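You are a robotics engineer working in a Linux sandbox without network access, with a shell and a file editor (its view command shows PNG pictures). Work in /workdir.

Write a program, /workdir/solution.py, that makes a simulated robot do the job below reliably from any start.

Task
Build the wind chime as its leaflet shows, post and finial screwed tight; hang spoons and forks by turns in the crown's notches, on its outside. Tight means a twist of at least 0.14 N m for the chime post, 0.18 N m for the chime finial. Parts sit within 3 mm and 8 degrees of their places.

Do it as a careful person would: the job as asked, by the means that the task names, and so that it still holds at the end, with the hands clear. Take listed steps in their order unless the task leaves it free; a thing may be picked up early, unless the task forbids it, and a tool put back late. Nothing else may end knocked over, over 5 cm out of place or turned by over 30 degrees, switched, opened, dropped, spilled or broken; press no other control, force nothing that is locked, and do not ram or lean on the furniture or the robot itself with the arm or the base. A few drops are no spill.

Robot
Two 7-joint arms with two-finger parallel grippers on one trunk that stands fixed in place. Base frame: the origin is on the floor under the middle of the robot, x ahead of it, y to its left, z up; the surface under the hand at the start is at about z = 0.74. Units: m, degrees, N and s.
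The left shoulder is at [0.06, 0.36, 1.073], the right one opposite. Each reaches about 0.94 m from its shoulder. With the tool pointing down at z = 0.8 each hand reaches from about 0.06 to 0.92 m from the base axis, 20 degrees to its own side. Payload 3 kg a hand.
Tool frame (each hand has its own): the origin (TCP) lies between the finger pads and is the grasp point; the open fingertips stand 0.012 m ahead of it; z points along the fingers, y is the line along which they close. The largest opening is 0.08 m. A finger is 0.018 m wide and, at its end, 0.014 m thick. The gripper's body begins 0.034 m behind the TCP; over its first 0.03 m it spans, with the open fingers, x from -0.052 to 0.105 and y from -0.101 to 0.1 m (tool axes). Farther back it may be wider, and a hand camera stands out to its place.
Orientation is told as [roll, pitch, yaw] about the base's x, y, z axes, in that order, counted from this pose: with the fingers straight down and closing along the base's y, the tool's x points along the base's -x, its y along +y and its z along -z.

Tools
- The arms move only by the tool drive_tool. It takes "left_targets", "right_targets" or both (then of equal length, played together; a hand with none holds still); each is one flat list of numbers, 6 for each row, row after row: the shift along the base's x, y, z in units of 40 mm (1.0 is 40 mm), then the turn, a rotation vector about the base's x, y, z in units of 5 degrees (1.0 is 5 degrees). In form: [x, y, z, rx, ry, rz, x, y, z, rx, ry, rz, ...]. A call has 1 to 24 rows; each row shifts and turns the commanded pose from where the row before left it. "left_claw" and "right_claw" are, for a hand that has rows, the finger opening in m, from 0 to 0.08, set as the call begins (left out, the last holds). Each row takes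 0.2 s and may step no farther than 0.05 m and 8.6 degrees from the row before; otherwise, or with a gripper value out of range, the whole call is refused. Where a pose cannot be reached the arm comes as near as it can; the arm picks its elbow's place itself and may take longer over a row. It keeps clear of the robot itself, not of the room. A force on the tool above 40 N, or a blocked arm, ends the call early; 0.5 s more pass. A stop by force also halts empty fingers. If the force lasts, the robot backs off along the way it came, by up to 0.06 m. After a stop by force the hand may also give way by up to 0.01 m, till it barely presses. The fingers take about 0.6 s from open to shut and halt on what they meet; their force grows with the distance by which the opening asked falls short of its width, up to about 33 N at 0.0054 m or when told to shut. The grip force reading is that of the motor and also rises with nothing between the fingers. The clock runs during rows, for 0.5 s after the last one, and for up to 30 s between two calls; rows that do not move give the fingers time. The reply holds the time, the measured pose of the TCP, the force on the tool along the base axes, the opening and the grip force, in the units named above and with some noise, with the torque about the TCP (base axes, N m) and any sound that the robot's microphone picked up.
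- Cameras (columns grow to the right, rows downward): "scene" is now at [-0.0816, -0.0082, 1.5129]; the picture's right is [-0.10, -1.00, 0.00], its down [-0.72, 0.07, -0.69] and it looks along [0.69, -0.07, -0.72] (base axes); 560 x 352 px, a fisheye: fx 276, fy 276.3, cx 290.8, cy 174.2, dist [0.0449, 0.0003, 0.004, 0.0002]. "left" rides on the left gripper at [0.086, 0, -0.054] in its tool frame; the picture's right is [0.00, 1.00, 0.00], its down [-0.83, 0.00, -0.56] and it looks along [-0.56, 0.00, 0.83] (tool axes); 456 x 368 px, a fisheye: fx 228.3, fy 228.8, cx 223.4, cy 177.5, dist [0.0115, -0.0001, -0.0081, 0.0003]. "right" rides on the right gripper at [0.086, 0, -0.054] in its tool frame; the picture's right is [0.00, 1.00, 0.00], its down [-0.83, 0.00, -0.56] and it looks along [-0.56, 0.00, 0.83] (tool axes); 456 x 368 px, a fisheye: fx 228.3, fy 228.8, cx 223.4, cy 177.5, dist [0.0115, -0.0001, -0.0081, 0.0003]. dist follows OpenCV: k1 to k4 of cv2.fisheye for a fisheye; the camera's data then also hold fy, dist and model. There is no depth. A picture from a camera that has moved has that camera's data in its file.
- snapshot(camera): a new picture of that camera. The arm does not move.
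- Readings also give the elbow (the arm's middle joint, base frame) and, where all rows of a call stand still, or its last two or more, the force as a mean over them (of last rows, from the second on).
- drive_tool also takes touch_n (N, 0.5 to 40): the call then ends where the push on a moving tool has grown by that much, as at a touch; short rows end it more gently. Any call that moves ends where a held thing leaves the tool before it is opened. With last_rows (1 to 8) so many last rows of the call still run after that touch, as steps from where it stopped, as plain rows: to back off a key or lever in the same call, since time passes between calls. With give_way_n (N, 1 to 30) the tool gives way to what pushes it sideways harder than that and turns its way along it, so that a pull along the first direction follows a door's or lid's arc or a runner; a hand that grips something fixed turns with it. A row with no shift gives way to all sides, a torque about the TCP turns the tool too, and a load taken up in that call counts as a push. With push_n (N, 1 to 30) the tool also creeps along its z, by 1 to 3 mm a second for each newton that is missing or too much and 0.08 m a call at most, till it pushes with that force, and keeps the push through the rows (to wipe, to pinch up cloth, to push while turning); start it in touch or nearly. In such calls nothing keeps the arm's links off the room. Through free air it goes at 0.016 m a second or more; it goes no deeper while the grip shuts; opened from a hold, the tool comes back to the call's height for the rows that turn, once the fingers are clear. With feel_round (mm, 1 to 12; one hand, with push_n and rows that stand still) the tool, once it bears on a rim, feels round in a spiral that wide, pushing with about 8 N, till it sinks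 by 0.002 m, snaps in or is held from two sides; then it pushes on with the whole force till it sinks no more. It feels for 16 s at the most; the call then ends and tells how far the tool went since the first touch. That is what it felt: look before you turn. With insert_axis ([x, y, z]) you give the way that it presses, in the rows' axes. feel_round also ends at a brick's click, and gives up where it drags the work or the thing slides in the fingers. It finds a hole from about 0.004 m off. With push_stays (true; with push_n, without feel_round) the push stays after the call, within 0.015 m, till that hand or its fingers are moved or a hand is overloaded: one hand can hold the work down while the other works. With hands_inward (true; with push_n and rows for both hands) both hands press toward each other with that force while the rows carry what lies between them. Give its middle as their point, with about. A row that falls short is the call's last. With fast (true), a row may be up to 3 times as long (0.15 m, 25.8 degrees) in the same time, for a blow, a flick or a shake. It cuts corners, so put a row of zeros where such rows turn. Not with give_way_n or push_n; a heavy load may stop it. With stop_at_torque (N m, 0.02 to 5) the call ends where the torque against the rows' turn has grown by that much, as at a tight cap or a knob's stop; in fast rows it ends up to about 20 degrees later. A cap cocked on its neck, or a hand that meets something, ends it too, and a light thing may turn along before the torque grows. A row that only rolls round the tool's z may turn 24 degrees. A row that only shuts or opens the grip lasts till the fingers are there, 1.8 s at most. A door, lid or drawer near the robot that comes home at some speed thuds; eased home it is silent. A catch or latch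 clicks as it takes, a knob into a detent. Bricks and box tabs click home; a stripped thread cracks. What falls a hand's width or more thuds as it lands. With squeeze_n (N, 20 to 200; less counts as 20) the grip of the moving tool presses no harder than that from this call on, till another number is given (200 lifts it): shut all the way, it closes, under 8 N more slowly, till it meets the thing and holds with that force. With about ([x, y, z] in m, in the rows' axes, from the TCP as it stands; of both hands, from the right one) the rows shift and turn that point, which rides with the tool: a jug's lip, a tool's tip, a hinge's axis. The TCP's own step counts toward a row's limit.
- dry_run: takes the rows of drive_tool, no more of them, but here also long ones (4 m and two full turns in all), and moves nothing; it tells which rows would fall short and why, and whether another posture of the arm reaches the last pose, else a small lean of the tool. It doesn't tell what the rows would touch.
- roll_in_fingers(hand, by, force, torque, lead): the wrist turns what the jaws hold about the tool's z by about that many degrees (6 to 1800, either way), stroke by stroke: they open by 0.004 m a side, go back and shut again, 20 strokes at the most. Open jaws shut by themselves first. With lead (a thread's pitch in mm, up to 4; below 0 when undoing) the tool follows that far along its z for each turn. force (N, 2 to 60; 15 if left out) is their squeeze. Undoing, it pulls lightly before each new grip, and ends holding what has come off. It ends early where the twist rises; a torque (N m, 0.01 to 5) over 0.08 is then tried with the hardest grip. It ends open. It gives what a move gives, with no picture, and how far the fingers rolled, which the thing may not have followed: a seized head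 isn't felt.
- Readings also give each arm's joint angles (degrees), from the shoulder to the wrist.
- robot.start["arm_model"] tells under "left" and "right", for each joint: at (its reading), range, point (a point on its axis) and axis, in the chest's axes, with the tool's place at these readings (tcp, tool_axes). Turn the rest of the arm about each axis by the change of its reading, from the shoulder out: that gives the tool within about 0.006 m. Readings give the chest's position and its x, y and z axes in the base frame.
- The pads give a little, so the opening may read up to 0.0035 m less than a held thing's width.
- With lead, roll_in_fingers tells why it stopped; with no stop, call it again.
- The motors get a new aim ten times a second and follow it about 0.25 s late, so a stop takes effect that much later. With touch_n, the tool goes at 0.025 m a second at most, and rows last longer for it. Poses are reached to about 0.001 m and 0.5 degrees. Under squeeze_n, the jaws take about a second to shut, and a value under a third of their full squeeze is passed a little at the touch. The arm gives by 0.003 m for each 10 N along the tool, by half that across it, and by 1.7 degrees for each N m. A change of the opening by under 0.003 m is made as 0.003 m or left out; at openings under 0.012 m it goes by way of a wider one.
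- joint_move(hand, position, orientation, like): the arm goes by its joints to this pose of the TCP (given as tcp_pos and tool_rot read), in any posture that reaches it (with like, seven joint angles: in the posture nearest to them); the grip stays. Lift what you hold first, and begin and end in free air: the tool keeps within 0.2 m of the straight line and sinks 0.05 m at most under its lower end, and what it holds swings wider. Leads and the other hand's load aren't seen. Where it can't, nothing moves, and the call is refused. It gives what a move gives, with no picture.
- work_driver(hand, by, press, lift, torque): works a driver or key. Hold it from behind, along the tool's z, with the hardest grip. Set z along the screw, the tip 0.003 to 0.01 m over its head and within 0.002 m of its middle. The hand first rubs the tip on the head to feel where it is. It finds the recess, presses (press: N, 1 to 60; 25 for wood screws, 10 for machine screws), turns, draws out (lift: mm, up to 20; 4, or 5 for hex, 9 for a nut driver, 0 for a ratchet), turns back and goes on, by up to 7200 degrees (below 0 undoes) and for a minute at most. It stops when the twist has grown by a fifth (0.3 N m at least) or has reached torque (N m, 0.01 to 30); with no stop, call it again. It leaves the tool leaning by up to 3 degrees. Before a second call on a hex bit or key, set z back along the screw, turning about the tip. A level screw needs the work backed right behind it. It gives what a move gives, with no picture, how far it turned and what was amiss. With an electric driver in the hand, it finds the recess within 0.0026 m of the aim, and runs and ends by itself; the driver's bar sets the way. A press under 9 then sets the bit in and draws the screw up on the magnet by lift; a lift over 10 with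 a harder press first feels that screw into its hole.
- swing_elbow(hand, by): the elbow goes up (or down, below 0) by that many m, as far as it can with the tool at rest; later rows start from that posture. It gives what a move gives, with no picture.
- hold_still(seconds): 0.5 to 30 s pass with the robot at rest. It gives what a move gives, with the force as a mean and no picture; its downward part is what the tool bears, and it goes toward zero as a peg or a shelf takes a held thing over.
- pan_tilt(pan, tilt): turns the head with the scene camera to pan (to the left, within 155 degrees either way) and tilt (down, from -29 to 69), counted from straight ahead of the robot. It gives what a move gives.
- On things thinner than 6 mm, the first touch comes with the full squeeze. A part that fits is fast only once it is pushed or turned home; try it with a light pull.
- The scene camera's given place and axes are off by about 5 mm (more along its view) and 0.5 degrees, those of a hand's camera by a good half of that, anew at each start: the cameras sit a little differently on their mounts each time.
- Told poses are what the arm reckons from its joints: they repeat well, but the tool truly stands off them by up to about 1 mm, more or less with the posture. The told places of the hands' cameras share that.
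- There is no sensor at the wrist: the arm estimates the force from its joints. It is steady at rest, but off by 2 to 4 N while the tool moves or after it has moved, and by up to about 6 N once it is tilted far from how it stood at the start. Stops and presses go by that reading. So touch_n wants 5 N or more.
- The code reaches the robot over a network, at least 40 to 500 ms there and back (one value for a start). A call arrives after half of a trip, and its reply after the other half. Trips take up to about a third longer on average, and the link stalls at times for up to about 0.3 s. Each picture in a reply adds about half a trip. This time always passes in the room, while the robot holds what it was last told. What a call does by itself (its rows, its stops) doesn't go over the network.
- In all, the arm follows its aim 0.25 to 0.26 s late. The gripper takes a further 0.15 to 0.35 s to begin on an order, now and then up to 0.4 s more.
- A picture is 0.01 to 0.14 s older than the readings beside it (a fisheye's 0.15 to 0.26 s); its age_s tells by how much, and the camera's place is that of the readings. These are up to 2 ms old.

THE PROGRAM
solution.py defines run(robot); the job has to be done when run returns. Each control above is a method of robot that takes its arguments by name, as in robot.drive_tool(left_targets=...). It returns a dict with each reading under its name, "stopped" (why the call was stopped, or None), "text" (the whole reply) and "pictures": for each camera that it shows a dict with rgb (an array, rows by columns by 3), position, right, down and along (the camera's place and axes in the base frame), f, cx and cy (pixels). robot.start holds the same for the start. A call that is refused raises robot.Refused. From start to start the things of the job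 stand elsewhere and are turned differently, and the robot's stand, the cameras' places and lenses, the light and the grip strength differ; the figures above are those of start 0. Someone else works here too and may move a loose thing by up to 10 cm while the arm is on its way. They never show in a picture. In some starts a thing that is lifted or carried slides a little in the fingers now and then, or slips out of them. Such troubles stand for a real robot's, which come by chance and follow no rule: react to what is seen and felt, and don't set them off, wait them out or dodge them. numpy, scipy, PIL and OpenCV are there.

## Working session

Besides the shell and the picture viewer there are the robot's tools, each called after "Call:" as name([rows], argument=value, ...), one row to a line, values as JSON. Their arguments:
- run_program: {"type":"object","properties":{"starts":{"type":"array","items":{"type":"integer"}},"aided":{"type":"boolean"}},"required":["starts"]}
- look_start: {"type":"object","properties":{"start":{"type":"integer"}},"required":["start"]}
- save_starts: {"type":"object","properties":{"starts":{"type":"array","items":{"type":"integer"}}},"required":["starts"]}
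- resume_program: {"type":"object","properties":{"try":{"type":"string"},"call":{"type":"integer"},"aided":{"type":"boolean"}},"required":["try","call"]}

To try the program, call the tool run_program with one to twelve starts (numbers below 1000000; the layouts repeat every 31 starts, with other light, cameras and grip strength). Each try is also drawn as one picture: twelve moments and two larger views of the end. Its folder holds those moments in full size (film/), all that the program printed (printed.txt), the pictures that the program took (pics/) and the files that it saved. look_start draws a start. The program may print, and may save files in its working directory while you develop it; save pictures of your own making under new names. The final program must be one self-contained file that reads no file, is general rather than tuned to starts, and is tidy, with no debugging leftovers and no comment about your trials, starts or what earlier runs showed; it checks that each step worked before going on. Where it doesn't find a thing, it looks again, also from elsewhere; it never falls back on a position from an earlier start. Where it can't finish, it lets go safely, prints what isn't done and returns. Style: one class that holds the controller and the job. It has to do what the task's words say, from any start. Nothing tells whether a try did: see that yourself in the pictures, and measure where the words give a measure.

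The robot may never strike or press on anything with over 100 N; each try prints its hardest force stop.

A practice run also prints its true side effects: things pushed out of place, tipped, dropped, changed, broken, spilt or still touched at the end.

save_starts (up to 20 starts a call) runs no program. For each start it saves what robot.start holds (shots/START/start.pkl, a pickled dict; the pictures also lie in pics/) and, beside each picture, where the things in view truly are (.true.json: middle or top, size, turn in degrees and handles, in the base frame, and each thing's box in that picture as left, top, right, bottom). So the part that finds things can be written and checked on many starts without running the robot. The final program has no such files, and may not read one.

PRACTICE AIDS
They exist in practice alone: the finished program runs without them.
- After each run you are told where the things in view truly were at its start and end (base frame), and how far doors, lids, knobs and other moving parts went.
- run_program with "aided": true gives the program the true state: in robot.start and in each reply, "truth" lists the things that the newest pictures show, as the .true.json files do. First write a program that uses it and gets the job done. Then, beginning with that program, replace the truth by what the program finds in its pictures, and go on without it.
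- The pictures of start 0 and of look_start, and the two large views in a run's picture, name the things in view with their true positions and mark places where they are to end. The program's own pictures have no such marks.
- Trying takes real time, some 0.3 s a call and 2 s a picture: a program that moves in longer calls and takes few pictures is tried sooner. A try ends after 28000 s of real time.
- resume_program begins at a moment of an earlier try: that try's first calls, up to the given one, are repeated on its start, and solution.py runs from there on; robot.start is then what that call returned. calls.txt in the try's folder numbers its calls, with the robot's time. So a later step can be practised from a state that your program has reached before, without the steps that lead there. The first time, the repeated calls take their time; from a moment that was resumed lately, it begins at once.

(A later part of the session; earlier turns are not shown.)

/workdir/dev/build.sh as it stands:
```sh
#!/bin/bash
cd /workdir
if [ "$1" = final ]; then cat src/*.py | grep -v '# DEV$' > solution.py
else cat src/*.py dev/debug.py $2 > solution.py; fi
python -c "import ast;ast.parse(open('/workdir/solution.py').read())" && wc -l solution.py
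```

```bash
cd /workdir && tail -c +28900 src/f_job.py
```

```text
anging the cutlery

    def count_notches(self):
        """Sees how the crown is turned, and gives the spoons every other notch and the forks those between."""
        if not self.find_on_post("right", "crown") or "crown" not in self.built:
            raise RuntimeError("the crown is not to be seen")
        first = self.outward("right", self.things["foot"]["place"]) - 112.5
        first += wrap(bearing(self.things["crown"]["axes"][:, 0]) - first, 45)
        self.notches = {name: first + 45 * k for name, k in zip(SLOTS, (1, 3, 5, 7, 0, 2, 4, 6))}

    def hung_at(self, name):
        """A spoon or fork as it hangs in its notch."""
        crown, yaw = self.things["crown"], self.notches[name]
        drift = wrap(bearing(crown["axes"][:, 0]) - yaw, 45)
        self.notches = {other: notch + drift for other, notch in self.notches.items()}
        return new_thing(name.split()[0], crown["place"] - 0.0745 * heading(yaw + drift) + 0.035 * UP, yaw + drift)

    def piece_grip(self, name, piece):
        """A grip of the right hand on a spoon's or fork's handle: lengthwise, or across it if it has fallen."""
        yaw, lean = attitude_along(piece)
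        options = [(yaw + wound, lean + more) for wound in (0, 360) for more in (0, 4, 8, 12, 18, 24)]
        shifts = [np.zeros(3)]
        if "fallen" in piece:
            options = [(yaw + 180 * k, lean) for k in range(-1, 4) for lean in range(-40, 25, 8)]
            shifts = [MM * piece["axes"] @ (x, 0, z) for z in (-6, -13, -20) for x in (0, 4, -4)]
        for shift in shifts:
            grip = self.best_grip("right", [grasp_point(piece) + shift], hand_boxes(opening_for(piece)), options, [name])
            if grip:
                return grip[0], grip[1] + shift
        return None

    def pick_up(self, name):
        """Picks up a fallen spoon or fork by its handle; if that is hemmed in, first lays it elsewhere by its end."""
        for kind in (name.split()[0], name.split()[0] + "'s end"):
            if self.piece_grip(name, dict(self.things[name], kind=kind)):
                self.things[name]["kind"] = kind
                self.grasp("right", name, lambda piece: self.piece_grip(name, piece))
                self.shift("right", 0.012 * UP, pace=0.004)
                self.draw_out("right")
                if "end" in self.held["right"]["kind"]:
                    self.put_down("right", self.things["foot"]["place"])
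                    self.find_fallen(name)
                return
        raise RuntimeError(f"the {name} is out of reach")

    def unhook(self, name):
        """Takes a spoon or fork off the crown, or off its rail and along that out of the rack."""
        hand, rack = "right", self.things["rack"]
        self.grasp(hand, name, lambda piece: self.piece_grip(name, piece))
        self.racked.discard(name)
        self.shift(hand, 0.016 * UP, pace=0.004)
        self.shift(hand, -0.022 * heading(self.attitude(hand)[0]), pace=0.005)
        self.shift(hand, 0.04 * UP, pace=0.02)
        (tcp, tool), along = self.pose(hand), rack["axes"][:, 1]
        end = tcp + (0.16 - (tcp - rack["place"]) @ along) * along
        if inside(rack, tcp) > 0 and self.reaches(hand, end, tool):
            if self.room(hand, self.boxes(hand, 0.015), end, tool, self.obstacles()) > 0.008:
                self.move(hand, end)

    def draw_out(self, hand):
        """Draws a held thing out from under whatever is over it."""
        (tcp, tool), boxes, points = self.pose(hand), self.boxes(hand, self.width(hand)), self.obstacles()

        def merit(way):
            path = [*np.linspace(0.3 * way, way, 4), *(way + rise * UP for rise in np.arange(0.02, 0.25, 0.02))]
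            room = min(self.room(hand, boxes, tcp + step, tool, points) for step in path)
            return min(room, 0.008) * self.reaches(hand, tcp + way + 0.1 * UP, tool) - 0.02 * np.linalg.norm(way)

        self.shift(hand, max((far * heading(a) for far in (0, 0.03, 0.06, 0.1) for a in range(0, 360, 30)), key=merit))

    def hand_over(self, giver, taker, kind, attitude):
        """Passes a spoon or fork to the other hand, which takes it by the handle or by the end, as `kind` says."""
        piece, tool, views = dict(self.in_hand(giver), kind=kind), stance(*attitude), []
        aside = SIDE[taker] * 0.08 * heading(ACROSS)
        self.travel(taker, grasp_point(piece) - 0.08 * tool[:, 2] + aside, attitude, opening_for(piece))
        for offset in ((0, 0.03, -0.055), (0, 0, -0.035)):
            self.move(taker, grasp_point(piece) + tool @ offset, attitude)
            views.append(self.look(taker))
        seen = relocate(views, piece, 2, 2, 3, 3, 7)
        print("  passed", ((grasp_point(seen) - grasp_point(piece)) * 1000).round(1), rotation_vector(seen["axes"] @ piece["axes"].T).round(1), round(seen["support"], 2))  # DEV
        piece = seen if seen["support"] > 0.4 else piece
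        if self.settle(taker, grasp_point(piece), pace=0.004, touch_n=8):
            self.fingers(taker, 0)
        if self.holds(taker, kind):
            del self.held[giver]
            self.note_held(taker, piece)
        empty = giver if taker in self.held else taker
        self.fingers(empty, 0.045)
        self.shift(empty, -0.08 * self.pose(empty)[1][:, 2], pace=0.02)
        self.shift(empty, SIDE[empty] * 0.08 * heading(ACROSS), pace=0.03)
        if empty == taker:
            raise RuntimeError(f"the {taker} hand misses the {piece['name']}")

    def regrip(self, name):
        """Has the left hand hold a spoon or fork by its end while the right takes it more nearly lengthwise."""
        kind = name.split()[0]
        if "right" in self.held:
            slant = righting_lean(self.held["right"])
            spread = max(75 - abs(slant), 70 if slant > 0 else 34)
            self.travel("right", MEETING, (ACROSS - 180, -spread / 2) if slant > 0 else (ACROSS, spread / 2))
            self.hand_over("right", "left", kind + "'s end", (ACROSS - 180, spread / 2))
        held = self.held["left"]
        self.move("left", MEETING, (ACROSS - 180, min(righting_lean(held) % 360 / 2, 60)), held["place"])
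        yaw, lean = attitude_along(self.in_hand("left"))
        self.hand_over("left", "right", kind, (wrap(yaw), np.clip(lean, -60, 60)))
        self.park("left")

    def held_lengthwise(self):
        """Tells whether the right hand holds a spoon or fork so that it can hang it on the crown."""
        held = self.held.get("right")
        return held is not None and held["axes"][1, 1] > 0 and -5 < righting_lean(held) < 30

    def facing(self, piece):
        """The yaw at which the right hand faces a hanging spoon or fork."""
        yaw, now = bearing(piece["axes"][:, 0]), self.attitude("right")[0]
        middle = now if abs(wrap(yaw - now)) < 20 else self.outward("right", piece["place"]) + 45
        return middle + wrap(yaw - middle)

    def face_hook(self, goal, out, rise, aside=0.0):
        """The pose of the right hand that holds its spoon or fork out from and above a goal."""
        held = self.held["right"]
        attitude = self.facing(goal), np.clip(righting_lean(held), 0, 26)
        return goal["place"] - stance(*attitude) @ held["place"] + goal["axes"] @ (-out, aside, rise), attitude

    def carry_round(self, goal):
        """Carries the held spoon or fork round the crown toward a goal, so that it would not fall far."""
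        crown = self.things["crown"]["place"]
        middle = self.outward("right", crown) + 45
        first, last = middle + wrap(bearing(crown - self.pose("right")[0]) - middle), middle + wrap(self.facing(goal) - middle)
        for yaw in np.linspace(first, last, int(abs(last - first) / 40) + 2):
            swing = turn(UP, yaw - last)
            passed = dict(goal, place=crown + swing @ (goal["place"] - crown), axes=swing @ goal["axes"])
            self.hover("right", *self.face_hook(passed, 0.035, 0.025))

    def sight_notch(self, name):
        """Looks twice at the crown on the way to a notch; gives the spoon or fork as it is to hang there."""
        hand, views = "right", []
        inward = np.sign(wrap(self.notches[name] - self.outward(hand, self.things["foot"]["place"])))
        for go, offsets in ((self.hover, (0.028, 0.025, 0.03 * inward)), (self.move, (0.021, 0.021))):
            go(hand, *self.face_hook(self.hung_at(name), *offsets))
            views.append(self.look(hand))
            crown = dict(self.things["crown"], behind=[self.things["bead 2"], self.things["dome"]])
            crown = relocate(views, crown, 2.5, 1, 0.3, 4, 7, spins=(0, -9, 9, -18, 18))
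            print("  crown", crown["place"], round(bearing(crown["axes"][:, 0]), 1), round(crown["support"], 2))  # DEV
            if crown["support"] < 0.34:
                self.lost.append((hand, "crown"))
                raise RuntimeError("the crown is not where it was")
            self.things["crown"] = dict(crown, place=at_height(crown["place"], self.things["crown"]["place"][2]))
        return self.hung_at(name)

    def hook_on(self, goal):
        """Lowers the held spoon or fork till its hook is down over an edge, and lets go."""
        hand = "right"
        self.check_held(hand)
        attitude, hook = self.face_hook(goal, 0, 0)[1], point_of(self.held[hand], -0.03)
        for way in LATTICE[:7]:
            self.settle(hand, point_of(goal, -0.03) + 0.019 * UP + 0.002 * goal["axes"] @ way, attitude, hook, pace=0.005)
            self.shift(hand, -0.02 * UP, pace=0.002, touch_n=5)
            print("  hook", (self.in_hand(hand)["place"] - goal["place"]) @ goal["axes"] * 1000)  # DEV
            short = self.in_hand(hand)["place"][2] - goal["place"][2]
            if short < 0.0021:
                self.release(hand)
                self.shift(hand, 0.03 * UP - 0.01 * heading(attitude[0]))
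                return
            self.shift(hand, (0.019 - short) * UP)
        raise RuntimeError(f"the {self.held[hand]['name']} does not hook on")

    def seen_hanging(self, name, goal):
        """Tells whether the right hand sees a spoon or fork hang about as in a goal, and notes its place."""
        view = self.look("right")
        piece = max((relocate([view], dict(goal, place=goal["place"] + rise * UP), 2.5, 1.5, 3, 3, 7) for rise in (0, 0.005)),
                    key=lambda thing: thing["support"])
        ray, facing = piece["place"] - view["eye"], goal["axes"][:, 0]
        piece["place"] = piece["place"] + ray * ((goal["place"] - piece["place"]) @ facing) / (ray @ facing)
        print("  hung", (piece["place"] - goal["place"]) @ goal["axes"] * 1000, piece["axes"][:, 2], round(piece["support"], 2))  # DEV
        if piece["support"] > 0.42:
            self.things[name] = piece
        return piece["support"] > 0.42

    def hang(self, name):
        """Hooks a spoon or fork into its notch."""
        for _ in range(6):
            if self.held_lengthwise():
                break
            (self.regrip if self.held else self.pick_up if "fallen" in self.things[name] else self.unhook)(name)
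        else:
            raise RuntimeError(f"the {name} stays askew in the fingers")
        self.carry_round(self.hung_at(name))
        goal = self.sight_notch(name)
        self.hook_on(goal)
        if not self.seen_hanging(name, goal):
            self.lost.append(("right", name))
            raise RuntimeError(f"the {name} does not hang on the crown")
        if self.things[name]["place"][2] > goal["place"][2] + 0.0045:
            raise RuntimeError(f"the {name} is not down in its notch")
        self.built.append(name)

    def find_hanging(self, name):
        """Tells whether a spoon or fork that has left the fingers hangs on the crown or on its rail."""
        for goal in (self.hung_at(name), in_rack(self.things["rack"], name)):
            yaw = self.facing(goal)
            self.hover("right", goal["place"] + 0.035 * UP - 0.015 * heading(yaw), (yaw, 0), 0.05)
            if self.seen_hanging(name, goal):
                return True
        return False

    # ------------------------------------------------------------ the whole job

    def find_lost(self):
        """Looks for what has left the fingers or was not in its place."""
        while self.lost:
            hand, name = self.lost[-1]
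            near = name in self.built or apart(self.things[name]["place"], self.things["foot"]["place"]) < 0.02
            if not (self.find_hanging(name) if name in SLOTS else name in SEATS and near and self.find_on_post(hand, name)):
                self.search(hand, name)
            self.lost.pop()

    def back_off(self, hand):
        """Takes a hand a little away from whatever it is near."""
        if hand in self.held and self.held[hand]["kind"] == "foot":
            self.lost.append((hand, self.release(hand)))
        if hand in self.held:
            self.shift(hand, 0.03 * UP, pace=0.005, touch_n=10)
        elif self.room(hand, hand_boxes(0.08), *self.pose(hand), self.obstacles()) < 0.02:
            self.fingers(hand, min(max(self.width(hand), 0.04), 0.08))
            self.shift(hand, -0.05 * self.pose(hand)[1][:, 2], pace=0.005, touch_n=10, squeeze_n=200)

    def recover(self):
        """After a mishap: takes the hands clear, sets down a part that is still held, and looks for what is lost."""
        for hand in SIDE:
            with contextlib.suppress(RuntimeError):
                self.back_off(hand)
        if "left" in self.held and self.held["left"]["name"] not in ("post", "tube", *SLOTS):
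            with contextlib.suppress(RuntimeError):
                self.put_down("left", self.things["foot"]["place"])
        for hand in SIDE:
            self.park(hand)
        self.find_lost()

    def leave_off(self):
        """Puts down or hangs back what the hands still hold, and takes them clear."""
        self.lost.clear()
        self.recover()
        if "left" in self.held:
            self.put_down("left", self.things["foot"]["place"])
        if "right" in self.held:
            goal = in_rack(self.things["rack"], self.held["right"]["name"])
            self.hover("right", *self.face_hook(goal, 0.018, 0.021))
            self.hook_on(goal)
        for hand in SIDE:
            self.park(hand)

    def attempt(self, step, *arguments):
        """Tries a step up to seven times; tells whether it worked."""
        for again in range(7):
            try:
                if again:
                    self.recover()
                step(*arguments)
                return True
            except (RuntimeError, ValueError, LookupError, self.robot.Refused) as trouble:
                print("Trouble:", trouble)
                if not isinstance(trouble, RuntimeError): print(__import__("traceback").format_exc())  # DEV
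        return False

    def run(self):
        steps = [("find the parts", self.survey), ("place the foot", self.place_foot),
                 ("screw on the post", self.fit_post),
                 *((f"put on the {name}", self.stack_part, name) for name in list(STACK)[:-1]),
                 ("screw on the finial", self.fit_finial),
                 ("find the notches", self.count_notches), *((f"hang {name}", self.hang, name) for name in SLOTS),
                 ("take the hand clear", self.park, "right")]
        while steps and self.attempt(*steps[0][1:]):
            steps.pop(0)
        if steps:
            self.attempt(self.leave_off)
            print("Not done:", ", ".join(step[0] for step in steps))


def run(robot):
    WindChime(robot).run()
```

```bash
cd /workdir && cat src/d_room.py src/c_shapes.py
```

```text
# ---------------------------------------------------------------- things and the room round them

def new_thing(kind, place, yaw=0.0):
    return dict(kind=kind, shape=SHAPES[kind], place=np.array(place, float), axes=turn(UP, yaw), support=0.0)


def refit(views, thing, shift, rise, tilt=0.0, spin=0.0, reaches=(4, 3, 2, 2, 1.5, 1.5)):
    """A copy of the thing fitted to the views, given how far off it may be (mm and degrees)."""
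    thing = dict(thing, slack=slack_of(shift, rise, tilt, spin))
    fit(views, [thing], reaches)
    return thing


def best_fit(views, trials, last=(3, 2, 2)):
    """Fits several guesses at a thing, the better ones more closely, and gives the best."""
    for reaches, count in (((4, 3), 10), (last, 1)):
        for trial in trials:
            fit(views, [trial], reaches)
        trials = sorted(trials, key=lambda other: other["doubt"] - other["support"])[:count]
    return trials[0]


def relocate(views, thing, step, rise, tilt=0.0, spin=0.0, count=19, lifts=(0,), spins=(0,)):
    """Like refit, but from places some mm apart round about, since an outline may catch on the wrong edges."""
    return best_fit(views, [dict(thing, place=thing["place"] + MM * (step * way + lift * UP),
                                 axes=turn(UP, degrees) @ thing["axes"], slack=slack_of(step, rise, tilt, spin),
                                 doubt=0.02 * np.linalg.norm(way) + 0.002 * abs(degrees))
                            for way in LATTICE[:count] for lift in lifts for degrees in spins])


def resting_pose(views, thing, floor):
    """A copy of a small or flat part fitted to close views, of all the ways in which it may rest on a floor."""
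    if thing["kind"] == "finial":
        return dict(finial_pose(views, thing, floor, True), views=views, floor=floor)
    upright = tipped(thing, 0, 0, floor)
    others = [tipped(thing, *way, floor) for way in itertools.product(range(0, 360, 30), TILTS[thing["kind"]])]
    trials = [dict(guess, place=guess["place"] + MM * (3 * way + 1.5 * UP), slack=slack_of(3, 1.5, *looseness(guess)), doubt=0)
              for guess in others for way in LATTICE[:7]]
    return max(relocate(views, upright, 2, 1.5, *looseness(upright), lifts=(0, 2.5)), best_fit(views, trials),
               key=lambda other: other["support"] + 0.03 * stands(other))


def tint(view, thing):
    """How much of a turned body's place in a view has its colour."""
    points = surface(thing)
    points = points[~hidden_by(dict(thing, shape=dict(profile=thing["shape"]["profile"])), points, view["eye"])]
    inward = np.cross(np.cross(points - thing["place"], thing["axes"][:, 2]), thing["axes"][:, 2])
    total, seen = colour_plan([view], thing["shape"]["colour"], (points + 0.002 * unit(inward))[None])
    return total.sum() / (seen.sum() + 1)


def held_pose(view, thing):
    """A copy of a thing between the fingers fitted to their camera's view; it may have slid down and pivoted."""
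    tcp, closing, trials = view["tcp"], view["tool"][:, 1], []
    ahead, play = np.cross(closing, UP), 0 if thing["kind"] == "finial" else 2
    for slide, pivot in itertools.product(range(-2, 11, 2), np.unique(play * np.arange(-9, 10))):
        swing = turn(closing, pivot)
        place = tcp + swing @ (thing["place"] - tcp) - slide * MM * UP
        shifts = [np.r_[MM * way, 0, 0, 0] for way in (1.5 * UP, 0.2 * closing, 0.2 * ahead)]
        turns = [np.radians(np.r_[np.cross(axis, place - tcp), axis])
                 for axis in (play * closing, 0.6 * ahead, looseness(thing)[1] * UP)]
        trials.append(dict(thing, place=place, axes=swing @ thing["axes"], slack=np.transpose(shifts + turns),
                           doubt=0.004 * abs(slide) + 0.004 * abs(pivot)))
    return best_fit([view], trials, (3, 2, 1.5, 1.5))


def carried(held, tcp, tool):
    """A thing that is known in the tool frame, in the base frame."""
    return dict(held, place=tcp + tool @ held["place"], axes=tool @ held["axes"])


def point_of(thing, height):
    return thing["place"] + height * thing["axes"][:, 2]


def grasp_point(thing):
    return point_of(thing, GRIPS[thing["kind"]][0] * MM)


def opening_for(thing):
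    return GRIPS[thing["kind"]][1] * MM + 0.016


def stands(thing):
    return thing["axes"][2, 2] > 0.975


def radius_of(thing):
    return np.linalg.norm((surface(thing) - thing["place"]) @ thing["axes"][:, :2], axis=1).max()


def middle_of(thing):
    profile = thing["shape"].get("profile")
    return point_of(thing, -thing["shape"]["half"][0] if profile is None else profile[:, 1].max() / 2)


def tipped(thing, toward, degrees, floor):
    """An upright part tipped toward a heading about its middle, and resting on a floor."""
    other = dict(thing, axes=turn(heading(toward + 90), degrees) @ turn(UP, bearing(thing["axes"][:, 0])))
    other["place"] = other["place"] + middle_of(thing) - middle_of(other)
    return dict(other, place=other["place"] + (floor - surface(other)[:, 2].min()) * UP)


def surface(thing):
    """Points all over a thing."""
    shape = thing["shape"]
    if "surface" not in shape:
        points = [along_wires(shape["wires"], 0.008)[0]] if "wires" in shape else []
        profile = shape.get("profile", [])
        for a, b in zip(profile[1:], profile[2:]):
            for r, z in np.linspace(a, b, int(np.linalg.norm(b - a) / 0.006) + 1, endpoint=False):
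                angle = np.linspace(0, 2 * np.pi, int(r / MM) + 4, endpoint=False)
                points.append(np.stack([r * np.cos(angle), r * np.sin(angle), np.full_like(angle, z)], 1))
        shape["surface"] = np.vstack(points)
    return thing["place"] + shape["surface"] @ thing["axes"].T


def hand_boxes(width):
    """The spans along the tool's axes of boxes round one half of a hand and its wrist."""
    w = width / 2 / MM
    return MM * np.array([
        [(-9, 9), (w, w + 14), (5, 12)], [(-9, 9), (w, w + 24), (-5, 5)],
        [(-11, 11), (w, w + 30), (-12, -5)], [(-11, 11), (w, w + 36), (-34, -12)],
        [(-24, 24), (0, 101), (-50, -34)], [(-32, 32), (0, 101), (-110, -50)],
        [(-52, -24), (0, 18), (-85, -41)], [(24, 96), (0, 20), (-85, -47)], [(96, 115), (0, 20), (-90, -60)],
        [(-55, 55), (0, 55), (-200, -110)], [(-90, 90), (0, 90), (-330, -200)]])


def forearm(shoulder, tcp, tool):
    """The wrist's middle and the forearm's direction, with the elbow over the arm."""
    span = tcp - 0.207 * tool[:, 2] - shoulder
    span -= 0.088 * unit(span - (span @ tool[:, 2]) * tool[:, 2])
    length = np.linalg.norm(span)
    slope = 12 + np.degrees(np.arccos(min((length ** 2 + 0.393 ** 2 - 0.327 ** 2) / (2 * 0.393 * length), 1)))
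    return shoulder + span, turn(heading(bearing(span) + 90), slope) @ span / length


def forearm_balls(shoulder, tcp, tool):
    """The middles of balls that fill the forearm, which bulges to one side of the wrist."""
    wrist, along = forearm(shoulder, tcp, tool)
    back_and_aside = [(0, 0), (0, 40), (0, 75), (60, 65), (120, 50), (180, 30), (240, 0)]
    return wrist - MM * np.dot(back_and_aside, [along, unit(np.cross(along, tool[:, 2]))])


def gap(boxes, tcp, tool, points):
    """The distance from a hand's boxes to the nearest point."""
    local = (points - tcp) @ tool
    local[:, 1] = np.abs(local[:, 1])
    local = local[((local > boxes[..., 0].min(0) - 0.03) & (local < boxes[..., 1].max(0) + 0.03)).all(1)]
    beyond = np.maximum(np.maximum(boxes[..., 0] - local[:, None], local[:, None] - boxes[..., 1]), 0)
    return float(np.sqrt((beyond ** 2).sum(-1).min(initial=0.03 ** 2)))


def corners(boxes, tcp, tool):
    local = np.array([boxes[:, [0, 1, 2], [x, 1, z]] * (1, y, 1) for x in (0, 1) for y in (-1, 1) for z in (0, 1)])
    return tcp + local.reshape(-1, 3) @ tool.T


def in_rack(rack, name):
    """A spoon or fork as it hangs on its rail."""
    return dict(new_thing(name.split()[0], rack["place"] + rack["axes"] @ SLOTS[name]), axes=rack["axes"])


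def inside(plate, points):
    """How far points lie within the outline of the board or the rack."""
    local = (points - plate["place"]) @ plate["axes"]
    return (plate["shape"]["half"] - np.abs(local[..., :2])).min(-1)


def looseness(thing):
    """How many degrees a loose thing's tilt and heading may be off from what was last seen."""
    if not stands(thing):
        return 4, 4
    return {"disc": (4, 0), "dome": (2, 0), "crown": (1, 6), "board": (0, 3), "rack": (0, 3),
            "post": (0.5, 0), "spoon": (2, 2), "fork": (2, 2)}.get(thing["kind"], (0, 0))


def upright_guesses(kind, place):
    return [new_thing(kind, place, yaw) for yaw in range(0, 45 if kind == "crown" else 1, 9)]


# ---------------------------------------------------------------- fallen spoons and forks

def toppled(kind, middle, toward, tilt, flip):
    """A spoon or fork whose top is tipped toward a heading, resting on a floor with its middle over a place."""
    axes = turn(UP, toward) @ turn([0, 1, 0], tilt) @ turn(UP, flip)
    piece = dict(new_thing(kind, middle + 0.068 * axes[:, 2]), axes=axes, fallen=True)
    return dict(piece, place=piece["place"] + (middle[2] - surface(piece)[:, 2].min()) * UP)


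def leaning_guesses(kind, rack):
    """The ways in which a spoon or fork may stand on the rack's base against a rail."""
    for (x, side), tilt, flip in itertools.product(((-40, 1), (-40, -1), (40, 1)), (9, 15, 21, 27), (0, 180)):
        piece = toppled(kind, 0.01 * UP, 90 - 90 * side, tilt, flip)
        points = surface(piece)
        front = (side * points[(points[:, 2] > 0.118) & (points[:, 2] < 0.134), 0]).max()
        for y in range(-110, 111, 5):
            place = piece["place"] + (x * MM - side * (front + 0.0012), y * MM, 0)
            yield dict(piece, place=rack["place"] + rack["axes"] @ place, axes=rack["axes"] @ piece["axes"])


def lying_guesses(kind, place, yaw):
    """The ways in which a spoon or fork may lie about a place, along a heading."""
    ways = itertools.product((yaw, yaw + 180), (84, 91), (0, 180))
    for way, along, aside in itertools.product(ways, (-16, -8, 0, 8, 16), (-3, 0, 3)):
        yield toppled(kind, place + MM * turn(UP, yaw) @ (along, aside, 0), *way)


def shade(views, piece):
    """How much more a spoon's or fork's place has its colour than the ground on either side."""
    heights = np.linspace(-0.125, -0.005, 16)
    line = np.stack([np.interp(heights, [-0.084, -0.058], [0.008, 0]), 0 * heights, heights], 1)
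    lines = piece["place"] + (line + [[(0, aside, 0)] for aside in (0, -0.018, 0.018)]) @ piece["axes"].T
    total, seen = colour_plan(views, piece["shape"]["colour"], lines)
    share = total.sum(1) / (seen.sum(1) + 8)
    return share[0] - share[1:].max()


def fallen_poses(views, guesses):
    """Fits guesses at a fallen spoon or fork; gives the best for each of a few places, the best first."""
    for reaches in ((4, 3), (4, 3, 2, 2)):
        guesses = [refit(views, guess, 3, 2, 4, 4, reaches) for guess in guesses]
        for piece in guesses:
            piece["merit"] = piece["support"] + 0.3 * shade(views, piece)
        guesses = sorted(guesses, key=lambda piece: -piece["merit"])[:60]
    return [piece for k, piece in enumerate(guesses)
            if all(apart(middle_of(piece), middle_of(better)) > 0.03 for better in guesses[:k])]


def attitude_along(piece):
    """The yaw and lean of a hand that points down a spoon's or fork's handle, with its camera off the hook's side."""
    yaw, axis = bearing(piece["axes"][:, 1]) - 90, piece["axes"][:, 2]
    return yaw, np.degrees(np.arctan2(-axis @ heading(yaw), axis[2]))


def righting_lean(held):
    """The lean of a hand at which the thing that it holds stands upright."""
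    return np.degrees(np.arctan2(-held["axes"][0, 2], -held["axes"][2, 2]))


# ---------------------------------------------------------------- the parts, in mm

def lathe(*profile, bore=False):
    """A turned body from its radii and heights, bottom to top."""
    top = profile[-1][1]
    end = [(4, top), (4, top - 1)] if bore else [(0, top)]
    return np.array([(0, profile[0][1]), *profile, *end], float) * MM


def slab(corners, origin, first, second, thickness):
    """The edges of a flat polygon of some thickness: two ends and two face normals each."""
    first, second = np.array(first, float), np.array(second, float)
    face = np.cross(first, second)
    points = origin + np.array(corners, float) @ [first, second]
    sides = unit(np.cross(np.roll(points, -1, 0) - points, face))
    half, wires = face * thickness / 2, []
    for i, (a, b) in enumerate(zip(points, np.roll(points, -1, 0))):
        wires += [((a + s * half) * MM, (b + s * half) * MM, s * face, sides[i]) for s in (-1, 1)]
        if thickness > 5:
            wires.append(((a - half) * MM, (a + half) * MM, sides[i - 1], sides[i]))
    return np.array(wires)


def block(middle, size):
    x, y = size[0] / 2, size[1] / 2
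    return slab([(-x, -y), (x, -y), (x, y), (-x, y)], np.array(middle), (1, 0, 0), (0, 1, 0), size[2])


def mirrored(half):
    return list(half) + [(-y, z) for y, z in reversed(half)]


def crown_rim():
    """Eight notched sides; the x axis goes through a notch."""
    side = mirrored([(29, 0.5), (29, 13.7), (8.5, 13.7), (6, 8.2)])
    wires = np.vstack([slab(side, 70 * heading(a), heading(a + 90), UP, 2.5) for a in range(0, 360, 45)])
    return wires[np.abs(wires[:, 0, 2] - wires[:, 1, 2]) < 0.01]


def cutlery(lower):
    """A hanging spoon or fork from the top of its handle down; its hook points along x."""
    handle = [(2.4, -84), (2.8, -58), (4.2, -40), (6.5, -22), (7.4, -14), (7, -4), (4.5, 0)]
    wires = slab(mirrored(lower + handle), np.zeros(3), (0, 1, 0), UP, 2.3)
    wires[:, :2, 0] += np.interp(wires[:, :2, 2], [-0.084, -0.058], [0.008, 0])
    return wires


def rack():
    parts = [block((0, 0, 5), (150, 258, 10))]
    for x in (-40, 40):
        parts.append(slab(mirrored([(119, 120), (119, 132.5)]), np.array([x, 0, 0]), (0, 1, 0), UP, 2.5))
        parts += [block((x, y, 73), (16, 10, 126)) for y in (-124, 124)]
    return np.vstack(parts)


BALL = [(8, 0), (10.2, 2.5), (11.3, 5), (12, 10), (11.3, 15), (10.2, 17.3), (8, 19.6)]
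SHAPES = {
    "foot": dict(profile=lathe((68, 0), (68, 5.5), (65, 8.5), (12, 22), (4, 22), (4, 34)), colour="iron",
                 rings=[(8, (10, 62, 1), (74, 86, -1))]),
    "post": dict(profile=lathe((12.2, 0), (12.2, 28.5), (7.7, 35), (7.7, 50), (3.7, 50), (3.7, 233)), colour="brass",
                 rings=[(z, (0, 3.5, 1), (16, 24, -1)) for z in (20, 45, 90, 140, 190)], half=(0.1165, 0.004)),
    "disc": dict(profile=lathe((41.6, 0), (41.6, 3), (11.8, 3), (11.8, 15.8), bore=True), colour="copper",
                 rings=[(5, (0, 38, 1), (47, 58, -1))]),
    "tube": dict(profile=lathe((7.8, 0), (7.8, 70), bore=True), colour="copper",
                 rings=[(z, (0, 5, 1), (16, 24, -1)) for z in (12, 35, 60)], half=(0.035, 0.008)),
    "bead": dict(profile=lathe(*BALL, bore=True), colour="teal", rings=[(10, (0, 9, 1), (18, 26, -0.7))]),
    "crown": dict(profile=lathe((11.8, 0), (11.8, 18), bore=True), wires=crown_rim(), colour="copper",
                  rings=[(9, (67, 77, 1), (0, 10, 0.4), (84, 95, -1), (30, 58, -0.4))]),
    "dome": dict(profile=lathe((29.5, 0), (29.5, 1.2), (26.5, 7.5), (19.6, 12.8), (9.8, 15.5), (9.8, 26), bore=True),
                 colour="silver", rings=[(12, (0, 24, 1), (36, 46, -1))]),
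    "finial": dict(profile=lathe((8.6, 0), (8.6, 3), (13, 4.6), (13, 14.6), (5, 17.5), (7.3, 24.5), (1.2, 33)),
                   colour="brass", rings=[(10, (0, 11, 1), (24, 32, -1))]),
    "peg": dict(profile=lathe((3.5, 0), (3.5, 16))),
    "board": dict(wires=block((0, 0, 4), (300, 250, 8)), colour="wood", half=(0.15, 0.125)),
    "rack": dict(wires=rack(), colour="wood", half=(0.075, 0.129)),
    "spoon": dict(wires=cutlery([(4, -136), (10, -129), (13.5, -114), (10.5, -99), (3, -92)]), colour="silver",
                  half=(0.068, 0.005)),
    "fork": dict(wires=cutlery([(9.5, -136), (10.5, -116), (9.5, -100), (3, -91)]), colour="brass", half=(0.068, 0.005)),
}

# Height of the grasp point over a thing's base, and the thing's width there.
GRIPS = {"foot": (37.5, 8), "post": (210, 7.8), "disc": (20.5, 24), "tube": (63, 16), "bead": (13.5, 23.5),
         "crown": (20, 23), "dome": (29, 20), "finial": (11, 26), "spoon": (-6, 14), "fork": (-6, 14),
         "spoon's end": (-108, 27), "fork's end": (-108, 21)}
# Tilts at which a part may come to rest after a fall.
TILTS = {"disc": [22], "dome": [25], "crown": [9], "bead": [60, 90], "finial": [38, 90, 118]}
# What goes on the post, with the height of its base over the foot's.
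STACK = {"disc": 72, "tube": 88, "bead 1": 158, "crown": 178, "bead 2": 196, "dome": 216, "finial": 242}
SEATS = {"post": 22, **STACK}
STUD_TOP, POST_TOP = 0.034, 0.255
# How far the post's ledge lies under its tip, and the finial's knurl over its base.
LEDGE, KNURL = 0.0115, 0.01
# Places round a guess, a step apart, the nearest first.
LATTICE = sorted((a * heading(0) + b * heading(60) for a in range(-3, 4) for b in range(-3, 4) if abs(a + b) < 4),
                 key=lambda place: (round(place @ place), -place[0]))
# The tops of the handles in the rack's axes.
SLOTS = {f"{kind} {k + 1}": MM * np.array([x, y - 54 * k, 158])
         for kind, x, y in (("spoon", -44.5, 94.5), ("fork", 35.5, 67.5)) for k in range(4)}
```

```bash
cd /workdir && cat dev/t84.py; cat dev/debug.py; cat dev/inject.py dev/x5.py dev/x6.py dev/mk.sh; cat dev/r.py; cat dev/t85.py
```

```text
from r import *
import time
D=pickle.load(open('/workdir/tmp/drops3.pkl','rb'))
def ctl(S):
    c=WindChime.__new__(WindChime); c.__dict__.update(S)
    for t in c.things.values(): t['shape']=SHAPES[t['kind']]
    return c
if __name__=='__main__':
 for i,(run,n,name,S) in enumerate(D):
    if i%2!=int(sys.argv[1]): continue
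    c=ctl(S); p=c.things[name]; yaw,lean=attitude_along(p); o='%2d %s t%4d '%(i,name,lean)
    for s,w in ((12,14),(26,13),(50,7),(75,5),(114,27 if 'spoon' in name else 21)):
        base=point_of(p,-s*MM)+p['axes'][:,0]*np.interp(-s,[-84,-58],[.008,0]); r='-'
        for off in (0,15,30,45,60):
            wid=(w+18*np.sin(np.radians(off)))/np.cos(np.radians(off))*MM+.012
            opts=[(yaw+180*k+d,l) for k in range(-1,4) for d in {off,-off} for l in range(-40,25,8)]
            pl=at_height(base,max(base[2],c.floor(base)+.0055))
            g=c.best_grip('right',[pl],hand_boxes(min(wid,.08)),opts,[name])
            if g: r='%d/l%d'%(off,g[0][1]); break
        o+=' s%d:%-8s'%(s,r)
    print(o,flush=True)


# ======== development wrapper
import pickle as _pk, time as _tm, traceback as _tb
np.set_printoptions(precision=4, suppress=True, linewidth=200)
_LOG = dict(views=[], n=0, depth=0, stage='')
def _fmt(a):
    if isinstance(a, np.ndarray): return str(a.round(4).tolist())
    if isinstance(a, (tuple, list)): return '(' + ','.join(_fmt(x) for x in a[:6]) + ')'
    if isinstance(a, (float, np.floating)): return '%.4g' % a
    if callable(a) or isinstance(a, dict): return '.'
    return str(a)
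class _Robot:
    def __init__(s, r): s._r = r; s.start = r.start; s.Refused = r.Refused
    def __getattr__(s, n):
        def f(**k):
            r = getattr(s._r, n)(**k); _LOG['n'] += 1
            h = k.get('hand') or ('left' if 'left_targets' in k else 'right' if 'right_targets' in k else None)
            if 'truth' in r and n == 'snapshot': _LOG['truth'] = r['truth']
            if n != 'snapshot':
                extra = [l for l in r['text'].split('\n') if not l.startswith(('t:', 'left_', 'right_', 'chest', 'head', 'left joints', 'right joints'))]
                if h: print('      .%d %s %s t%.0f' % (_LOG['n'], n[:5], h[0], r['t']), r[h + '_tcp_pos'], r[h + '_tool_rot'], 'F', r[h + '_wrist_force'], 'Tz', r[h + '_ft_torque'][2], 'w', r[h + '_width'], r[h + '_grip_force'], 'q', *[round(x) for x in r[h + '_joint angles']])
                for l in extra: print('    >>', _LOG['n'], l[:260])
            return r
        return f
def _wrap(name):
    old = getattr(WindChime, name)
    def f(self, *a, **k):
        print(' ' * _LOG['depth'] + '#%d' % _LOG['n'], name, *[_fmt(x) for x in a if not (isinstance(x, list) and x and isinstance(x[0], dict))])
        _LOG['depth'] += 1; was = _LOG['stage']; _LOG['stage'] = was + '/' + name + ''.join(' ' + x for x in a if isinstance(x, str))
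        if _LOG['depth'] == 1: _pk.dump({k: ({n: {a: b for a, b in t.items() if a != 'views'} for n, t in v.items()} if k in ('things', 'held') else v) for k, v in self.__dict__.items() if k not in ('robot', 'reading', 'views')}, open('state_%d.pkl' % _LOG['n'], 'wb'))
        try: return old(self, *a, **k)
        finally: _LOG['depth'] -= 1; _LOG['stage'] = was
    setattr(WindChime, name, f)
_QUIET = 'run piece_grip held_lengthwise facing guesses face_hook bends_back off_wall twist find_wall chime_in_place askew grounded aside_grip free_ground follow part_grip ceiling first_notch route pose outward attitude width drive shift move settle fingers rest reaches floor obstacles boxes room best_grip note let_go hung_at build_in spot_margins all_round travel hover look in_hand note_held holds upright identify overview attempt steps'.split()
for _n in [n for n in vars(WindChime) if not n.startswith('_') and n not in _QUIET]: _wrap(_n)
_look = WindChime.look
def _look2(self, hand):
    v = _look(self, hand)
    strip = lambda t: {k: x for k, x in t.items() if k in ('kind', 'place', 'axes', 'name')}
    _LOG['views'].append(dict(n=_LOG['n'], stage=_LOG['stage'], hand=hand, pic=_LOG['pic'], tcp=v['tcp'], tool=v['tool'], width=v['width'], mount=list(self.mount[hand]), cloth=v['cloth'],
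        things={n: strip(t) for n, t in self.things.items()}, held={h: strip(t) for h, t in self.held.items()}, truth=_LOG.pop('truth', None)))
    print('      view', len(_LOG['views']) - 1)
    return v
WindChime.look = _look2
_mv = make_view
def make_view(picture, *a):
    _LOG['pic'] = picture
    return _mv(picture, *a)
def run(robot):
    import contextlib, io
    r = _Robot(robot)
    if 'left' not in r.start.get('pictures', {}) or 'right' not in r.start['pictures'] or 'arm_model' not in r.start:
        r.start = dict(r.start, pictures={h: robot.snapshot(camera=h)['pictures'][h] for h in SIDE}, arm_model=_pk.load(open('/workdir/shots/0/start.pkl', 'rb'))['arm_model'])
    c = WindChime(r); t0 = _tm.process_time(); o = io.StringIO(); end = ''
    with contextlib.redirect_stdout(o):
        try: _script(c)
        except Exception: end = _tb.format_exc(); print(end)
    open('log.txt', 'w').write(o.getvalue())
    print(*[l for l in o.getvalue().split('\n') if l.startswith(('Not done', 'Trouble')) and 'slipped' not in l], end[-160:], 'END cpu %.0f' % (_tm.process_time() - t0), sep='\n')
    for k in range(0, len(_LOG['views']), 50): _pk.dump(_LOG['views'][k:k + 50], open('views%02d.pkl' % (k // 50), 'wb'))
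def _restore(c, run, n):
    c.__dict__.update(_pk.load(open('/workdir/runs/%s/state_%d.pkl' % (run, n), 'rb')))
    for t in list(c.things.values()) + list(c.held.values()): t['shape'] = SHAPES[t['kind']]
    L = sum((_pk.load(open(f, 'rb')) for f in sorted(__import__('glob').glob('/workdir/runs/%s/views*.pkl' % run))), [])
    c.views = {h: [_mv(r['pic'], r['tcp'], r['tool'], r['width'], c.mount[h], c.cloth[h]) for r in L if r['stage'] == '/survey' and r['hand'] == h] for h in SIDE}
    c.doubtful.add('finial')
def _script(c): c.run()

# ======== practice only: let go of what is held somewhere on its way, to try the recovery
_DROP = dict(plan={}, rng=np.random.default_rng(int(abs(_tm.time() * 1000)) % 100000), left=None, name=None)
_drive = WindChime.drive
def _drive2(self, hand, rows, width=None, **options):
    held = self.held.get(hand)
    if held is None or held.get('name') is None:
        return _drive(self, hand, rows, width, **options)
    if _DROP['name'] != held['name'] or _DROP['left'] is None:
        _DROP['name'] = held['name']
        _DROP['left'] = _DROP['plan'].pop(held['name'], 1e9)
    steps = np.cumsum(np.linalg.norm(np.array(rows)[:, :3], axis=1))
    if steps[-1] < _DROP['left'] or 'touch_n' in options:
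        _DROP['left'] -= steps[-1]
        return _drive(self, hand, rows, width, **options)
    k = int(np.searchsorted(steps, _DROP['left']))
    _DROP['left'] = None
    _drive(self, hand, list(rows[:k + 1]), width)
    print('INJECT', held['name'], self.pose(hand)[0])
    self.reading = self.robot.drive_tool(**{hand + '_targets': [0] * 18, hand + '_claw': min(self.width(hand) + 0.012, 0.08)})
    return _drive(self, hand, [[0] * 6] * 2)
WindChime.drive = _drive2
def _try(c, step, *a, n=4):
    for again in range(n):
        try:
            if again: c.recover()
            step(*a); return True
        except (RuntimeError, ValueError, LookupError, c.robot.Refused) as e:
            print('Trouble:', e)
            if not isinstance(e, RuntimeError): print(_tb.format_exc())
            if 'not to be found' in str(e) or 'out of reach' in str(e): break
    return False
def _script(c):
    run, n, plan = _CASE
    _restore(c, run, n)
    _DROP['plan'].update(plan)
    for name in SLOTS:
        if name in c.built: continue
        if name not in plan and _ONLY: break
        if not _try(c, c.hang, name):
            c.lost.clear()
            if c.held: break
            print('Not done:', name); c.recover()
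    c.park('right')
def _script(c):
    steps = [c.survey, c.place_foot, c.fit_post] + [lambda n=n: c.stack_part(n) for n in list(STACK)[:-1]] + [c.fit_finial, c.count_notches]
    for s in steps:
        if not c.attempt(s): return
    rng = _DROP['rng']
    for k, name in enumerate(SLOTS):
        if rng.uniform() < 0.7: _DROP['plan'][name] = rng.uniform(0.02, 0.55)
        ok = _try(c, c.hang, name, n=5); _DROP['plan'].clear(); _DROP['left'] = None
        if not ok:
            c.lost.clear(); print('Not done:', name)
            if c.held: break
            c.recover()
    c.park('right')
mk () 
{ 
    ( echo "_CASE=$1; _ONLY=True";
    cat dev/inject.py dev/x5.py ) > tmp/x.py;
    dev/build.sh dev tmp/x.py
}
from v import *
def views(run):
    L=sum((pickle.load(open(f,'rb')) for f in sorted(glob.glob(f'/workdir/runs/{run}/views*.pkl'))),[])
    for r in L:
        for t in list(r['things'].values())+list(r['held'].values()): t['shape']=SHAPES[t['kind']]
    return L
def mk(r,mount=None):
    v=make_view(r['pic'],r['tcp'],r['tool'],r['width'],mount or r['mount'],r['cloth']); v['raw']=r['pic']['rgb']; return v
def tru(r,n): return [t for t in r['truth'] or [] if n in t['name']]
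def raw(r,k=1): return cv2.resize(np.ascontiguousarray(r['pic']['rgb'][::-1,::-1,::-1]),None,fx=k,fy=k)
from r import *
ims=[]
for run,k in (('042_start71',0),('042_start69',2),('042_start68',4)):
    L=[r for r in views(run) if 'hand_over' in r['stage']]
    for r in L[2*k:2*k+2]:
        g='right' if r['hand']=='left' else 'left'
        ims.append(raw(r))
save(ims,3)
```

```bash
cd /workdir && sed -i "s/t\['shape'\]=SHAPES\[t\['kind'\]\]/t['shape']=SHAPES[t['kind'].split(\"'\")[0]]/" dev/r.py dev/t84.py && sed -i "s/t\['shape'\] = SHAPES\[t\['kind'\]\]/t['shape'] = SHAPES[t['kind'].split(\"'\")[0]]/" dev/debug.py && dev/build.sh dev && cd dev && python t85.py && echo ok; cat v.py | head -30
```

```text
2071 solution.py
ok
import sys,pickle,glob
sys.path.insert(0,'/workdir/dev')
import tools as T
_src=''.join(open(f).read() for f in sorted(glob.glob('/workdir/src/*.py'))); open('/workdir/tmp/all.py','w').write(_src); exec(compile(_src,'/workdir/tmp/all.py','exec'))
np.set_printoptions(precision=4,suppress=True,linewidth=200)
CAMERA_PLACE = np.array([0.0864, 0.0, -0.0545])
CAMERA_AXES = np.array([[0, 1, 0], [-0.8272, 0, -0.5619], [-0.5619, 0, 0.8272]])
def nominal(): return [CAMERA_PLACE.copy(),CAMERA_AXES.copy()]
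def oldview(p,width=0.08,mount=None,read=None,h=None):
    if read: tcp=np.array(read[h+'_tcp_pos']); R=T.rpy(*read[h+'_tool_rot']); width=read[h+'_width']
    else:
        R=Rotation.from_matrix(np.array([p['right'],p['down'],p['along']]).T@CAMERA_AXES).as_matrix(); tcp=p['position']-R@CAMERA_PLACE
    v=make_view(p,tcp,R,width,mount or nominal()); v['raw']=p['rgb']; return v
def overlay(v,things,size=420,pad=8,dots=True,box=None):
    O=[outline(v,t) for t in things]; P=np.vstack([o[1] for o in O])
    if len(P)==0: P=project(v,things[0]['place'])[None]
    c=(P.min(0)+P.max(0))/2; half=(P.max(0)-P.min(0)).max()/2+pad
    if box: c,half=project(v,np.array(box[0],float)),box[1]
    k=size/2/half; M=np.array([[-k,0,size/2+k*c[0]],[0,-k,size/2+k*c[1]]])
    raw=v['raw'] if 'raw' in v else v['rgb'].astype(np.uint8)
    im=cv2.warpAffine(np.ascontiguousarray(raw[...,::-1]),M,(size,size),flags=cv2.INTER_CUBIC)
    if dots:
        for p in P: cv2.circle(im,tuple(np.round((M@[p[0],p[1],1])*8).astype(int)),8,(255,255,0),-1,cv2.LINE_AA,3)
    return im
def save(ims,n=4,name='a'): cv2.imwrite(f'/workdir/tmp/{name}.png',T.tile(ims,n))
def plane(v,o,ex,ey,w,h,res,grid=0.005):
    u=(np.arange(int(w/res))-int(w/res)/2+.5)*res; y=(np.arange(int(h/res))-int(h/res)/2+.5)*res
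    P=np.asarray(o,float)+u[None,:,None]*np.asarray(ex,float)+y[:,None,None]*np.asarray(ey,float)
    uv=project(v,P).astype(np.float32)
    im=cv2.remap(np.ascontiguousarray(v['raw'][...,::-1]),uv[...,0],uv[...,1],cv2.INTER_CUBIC)
```

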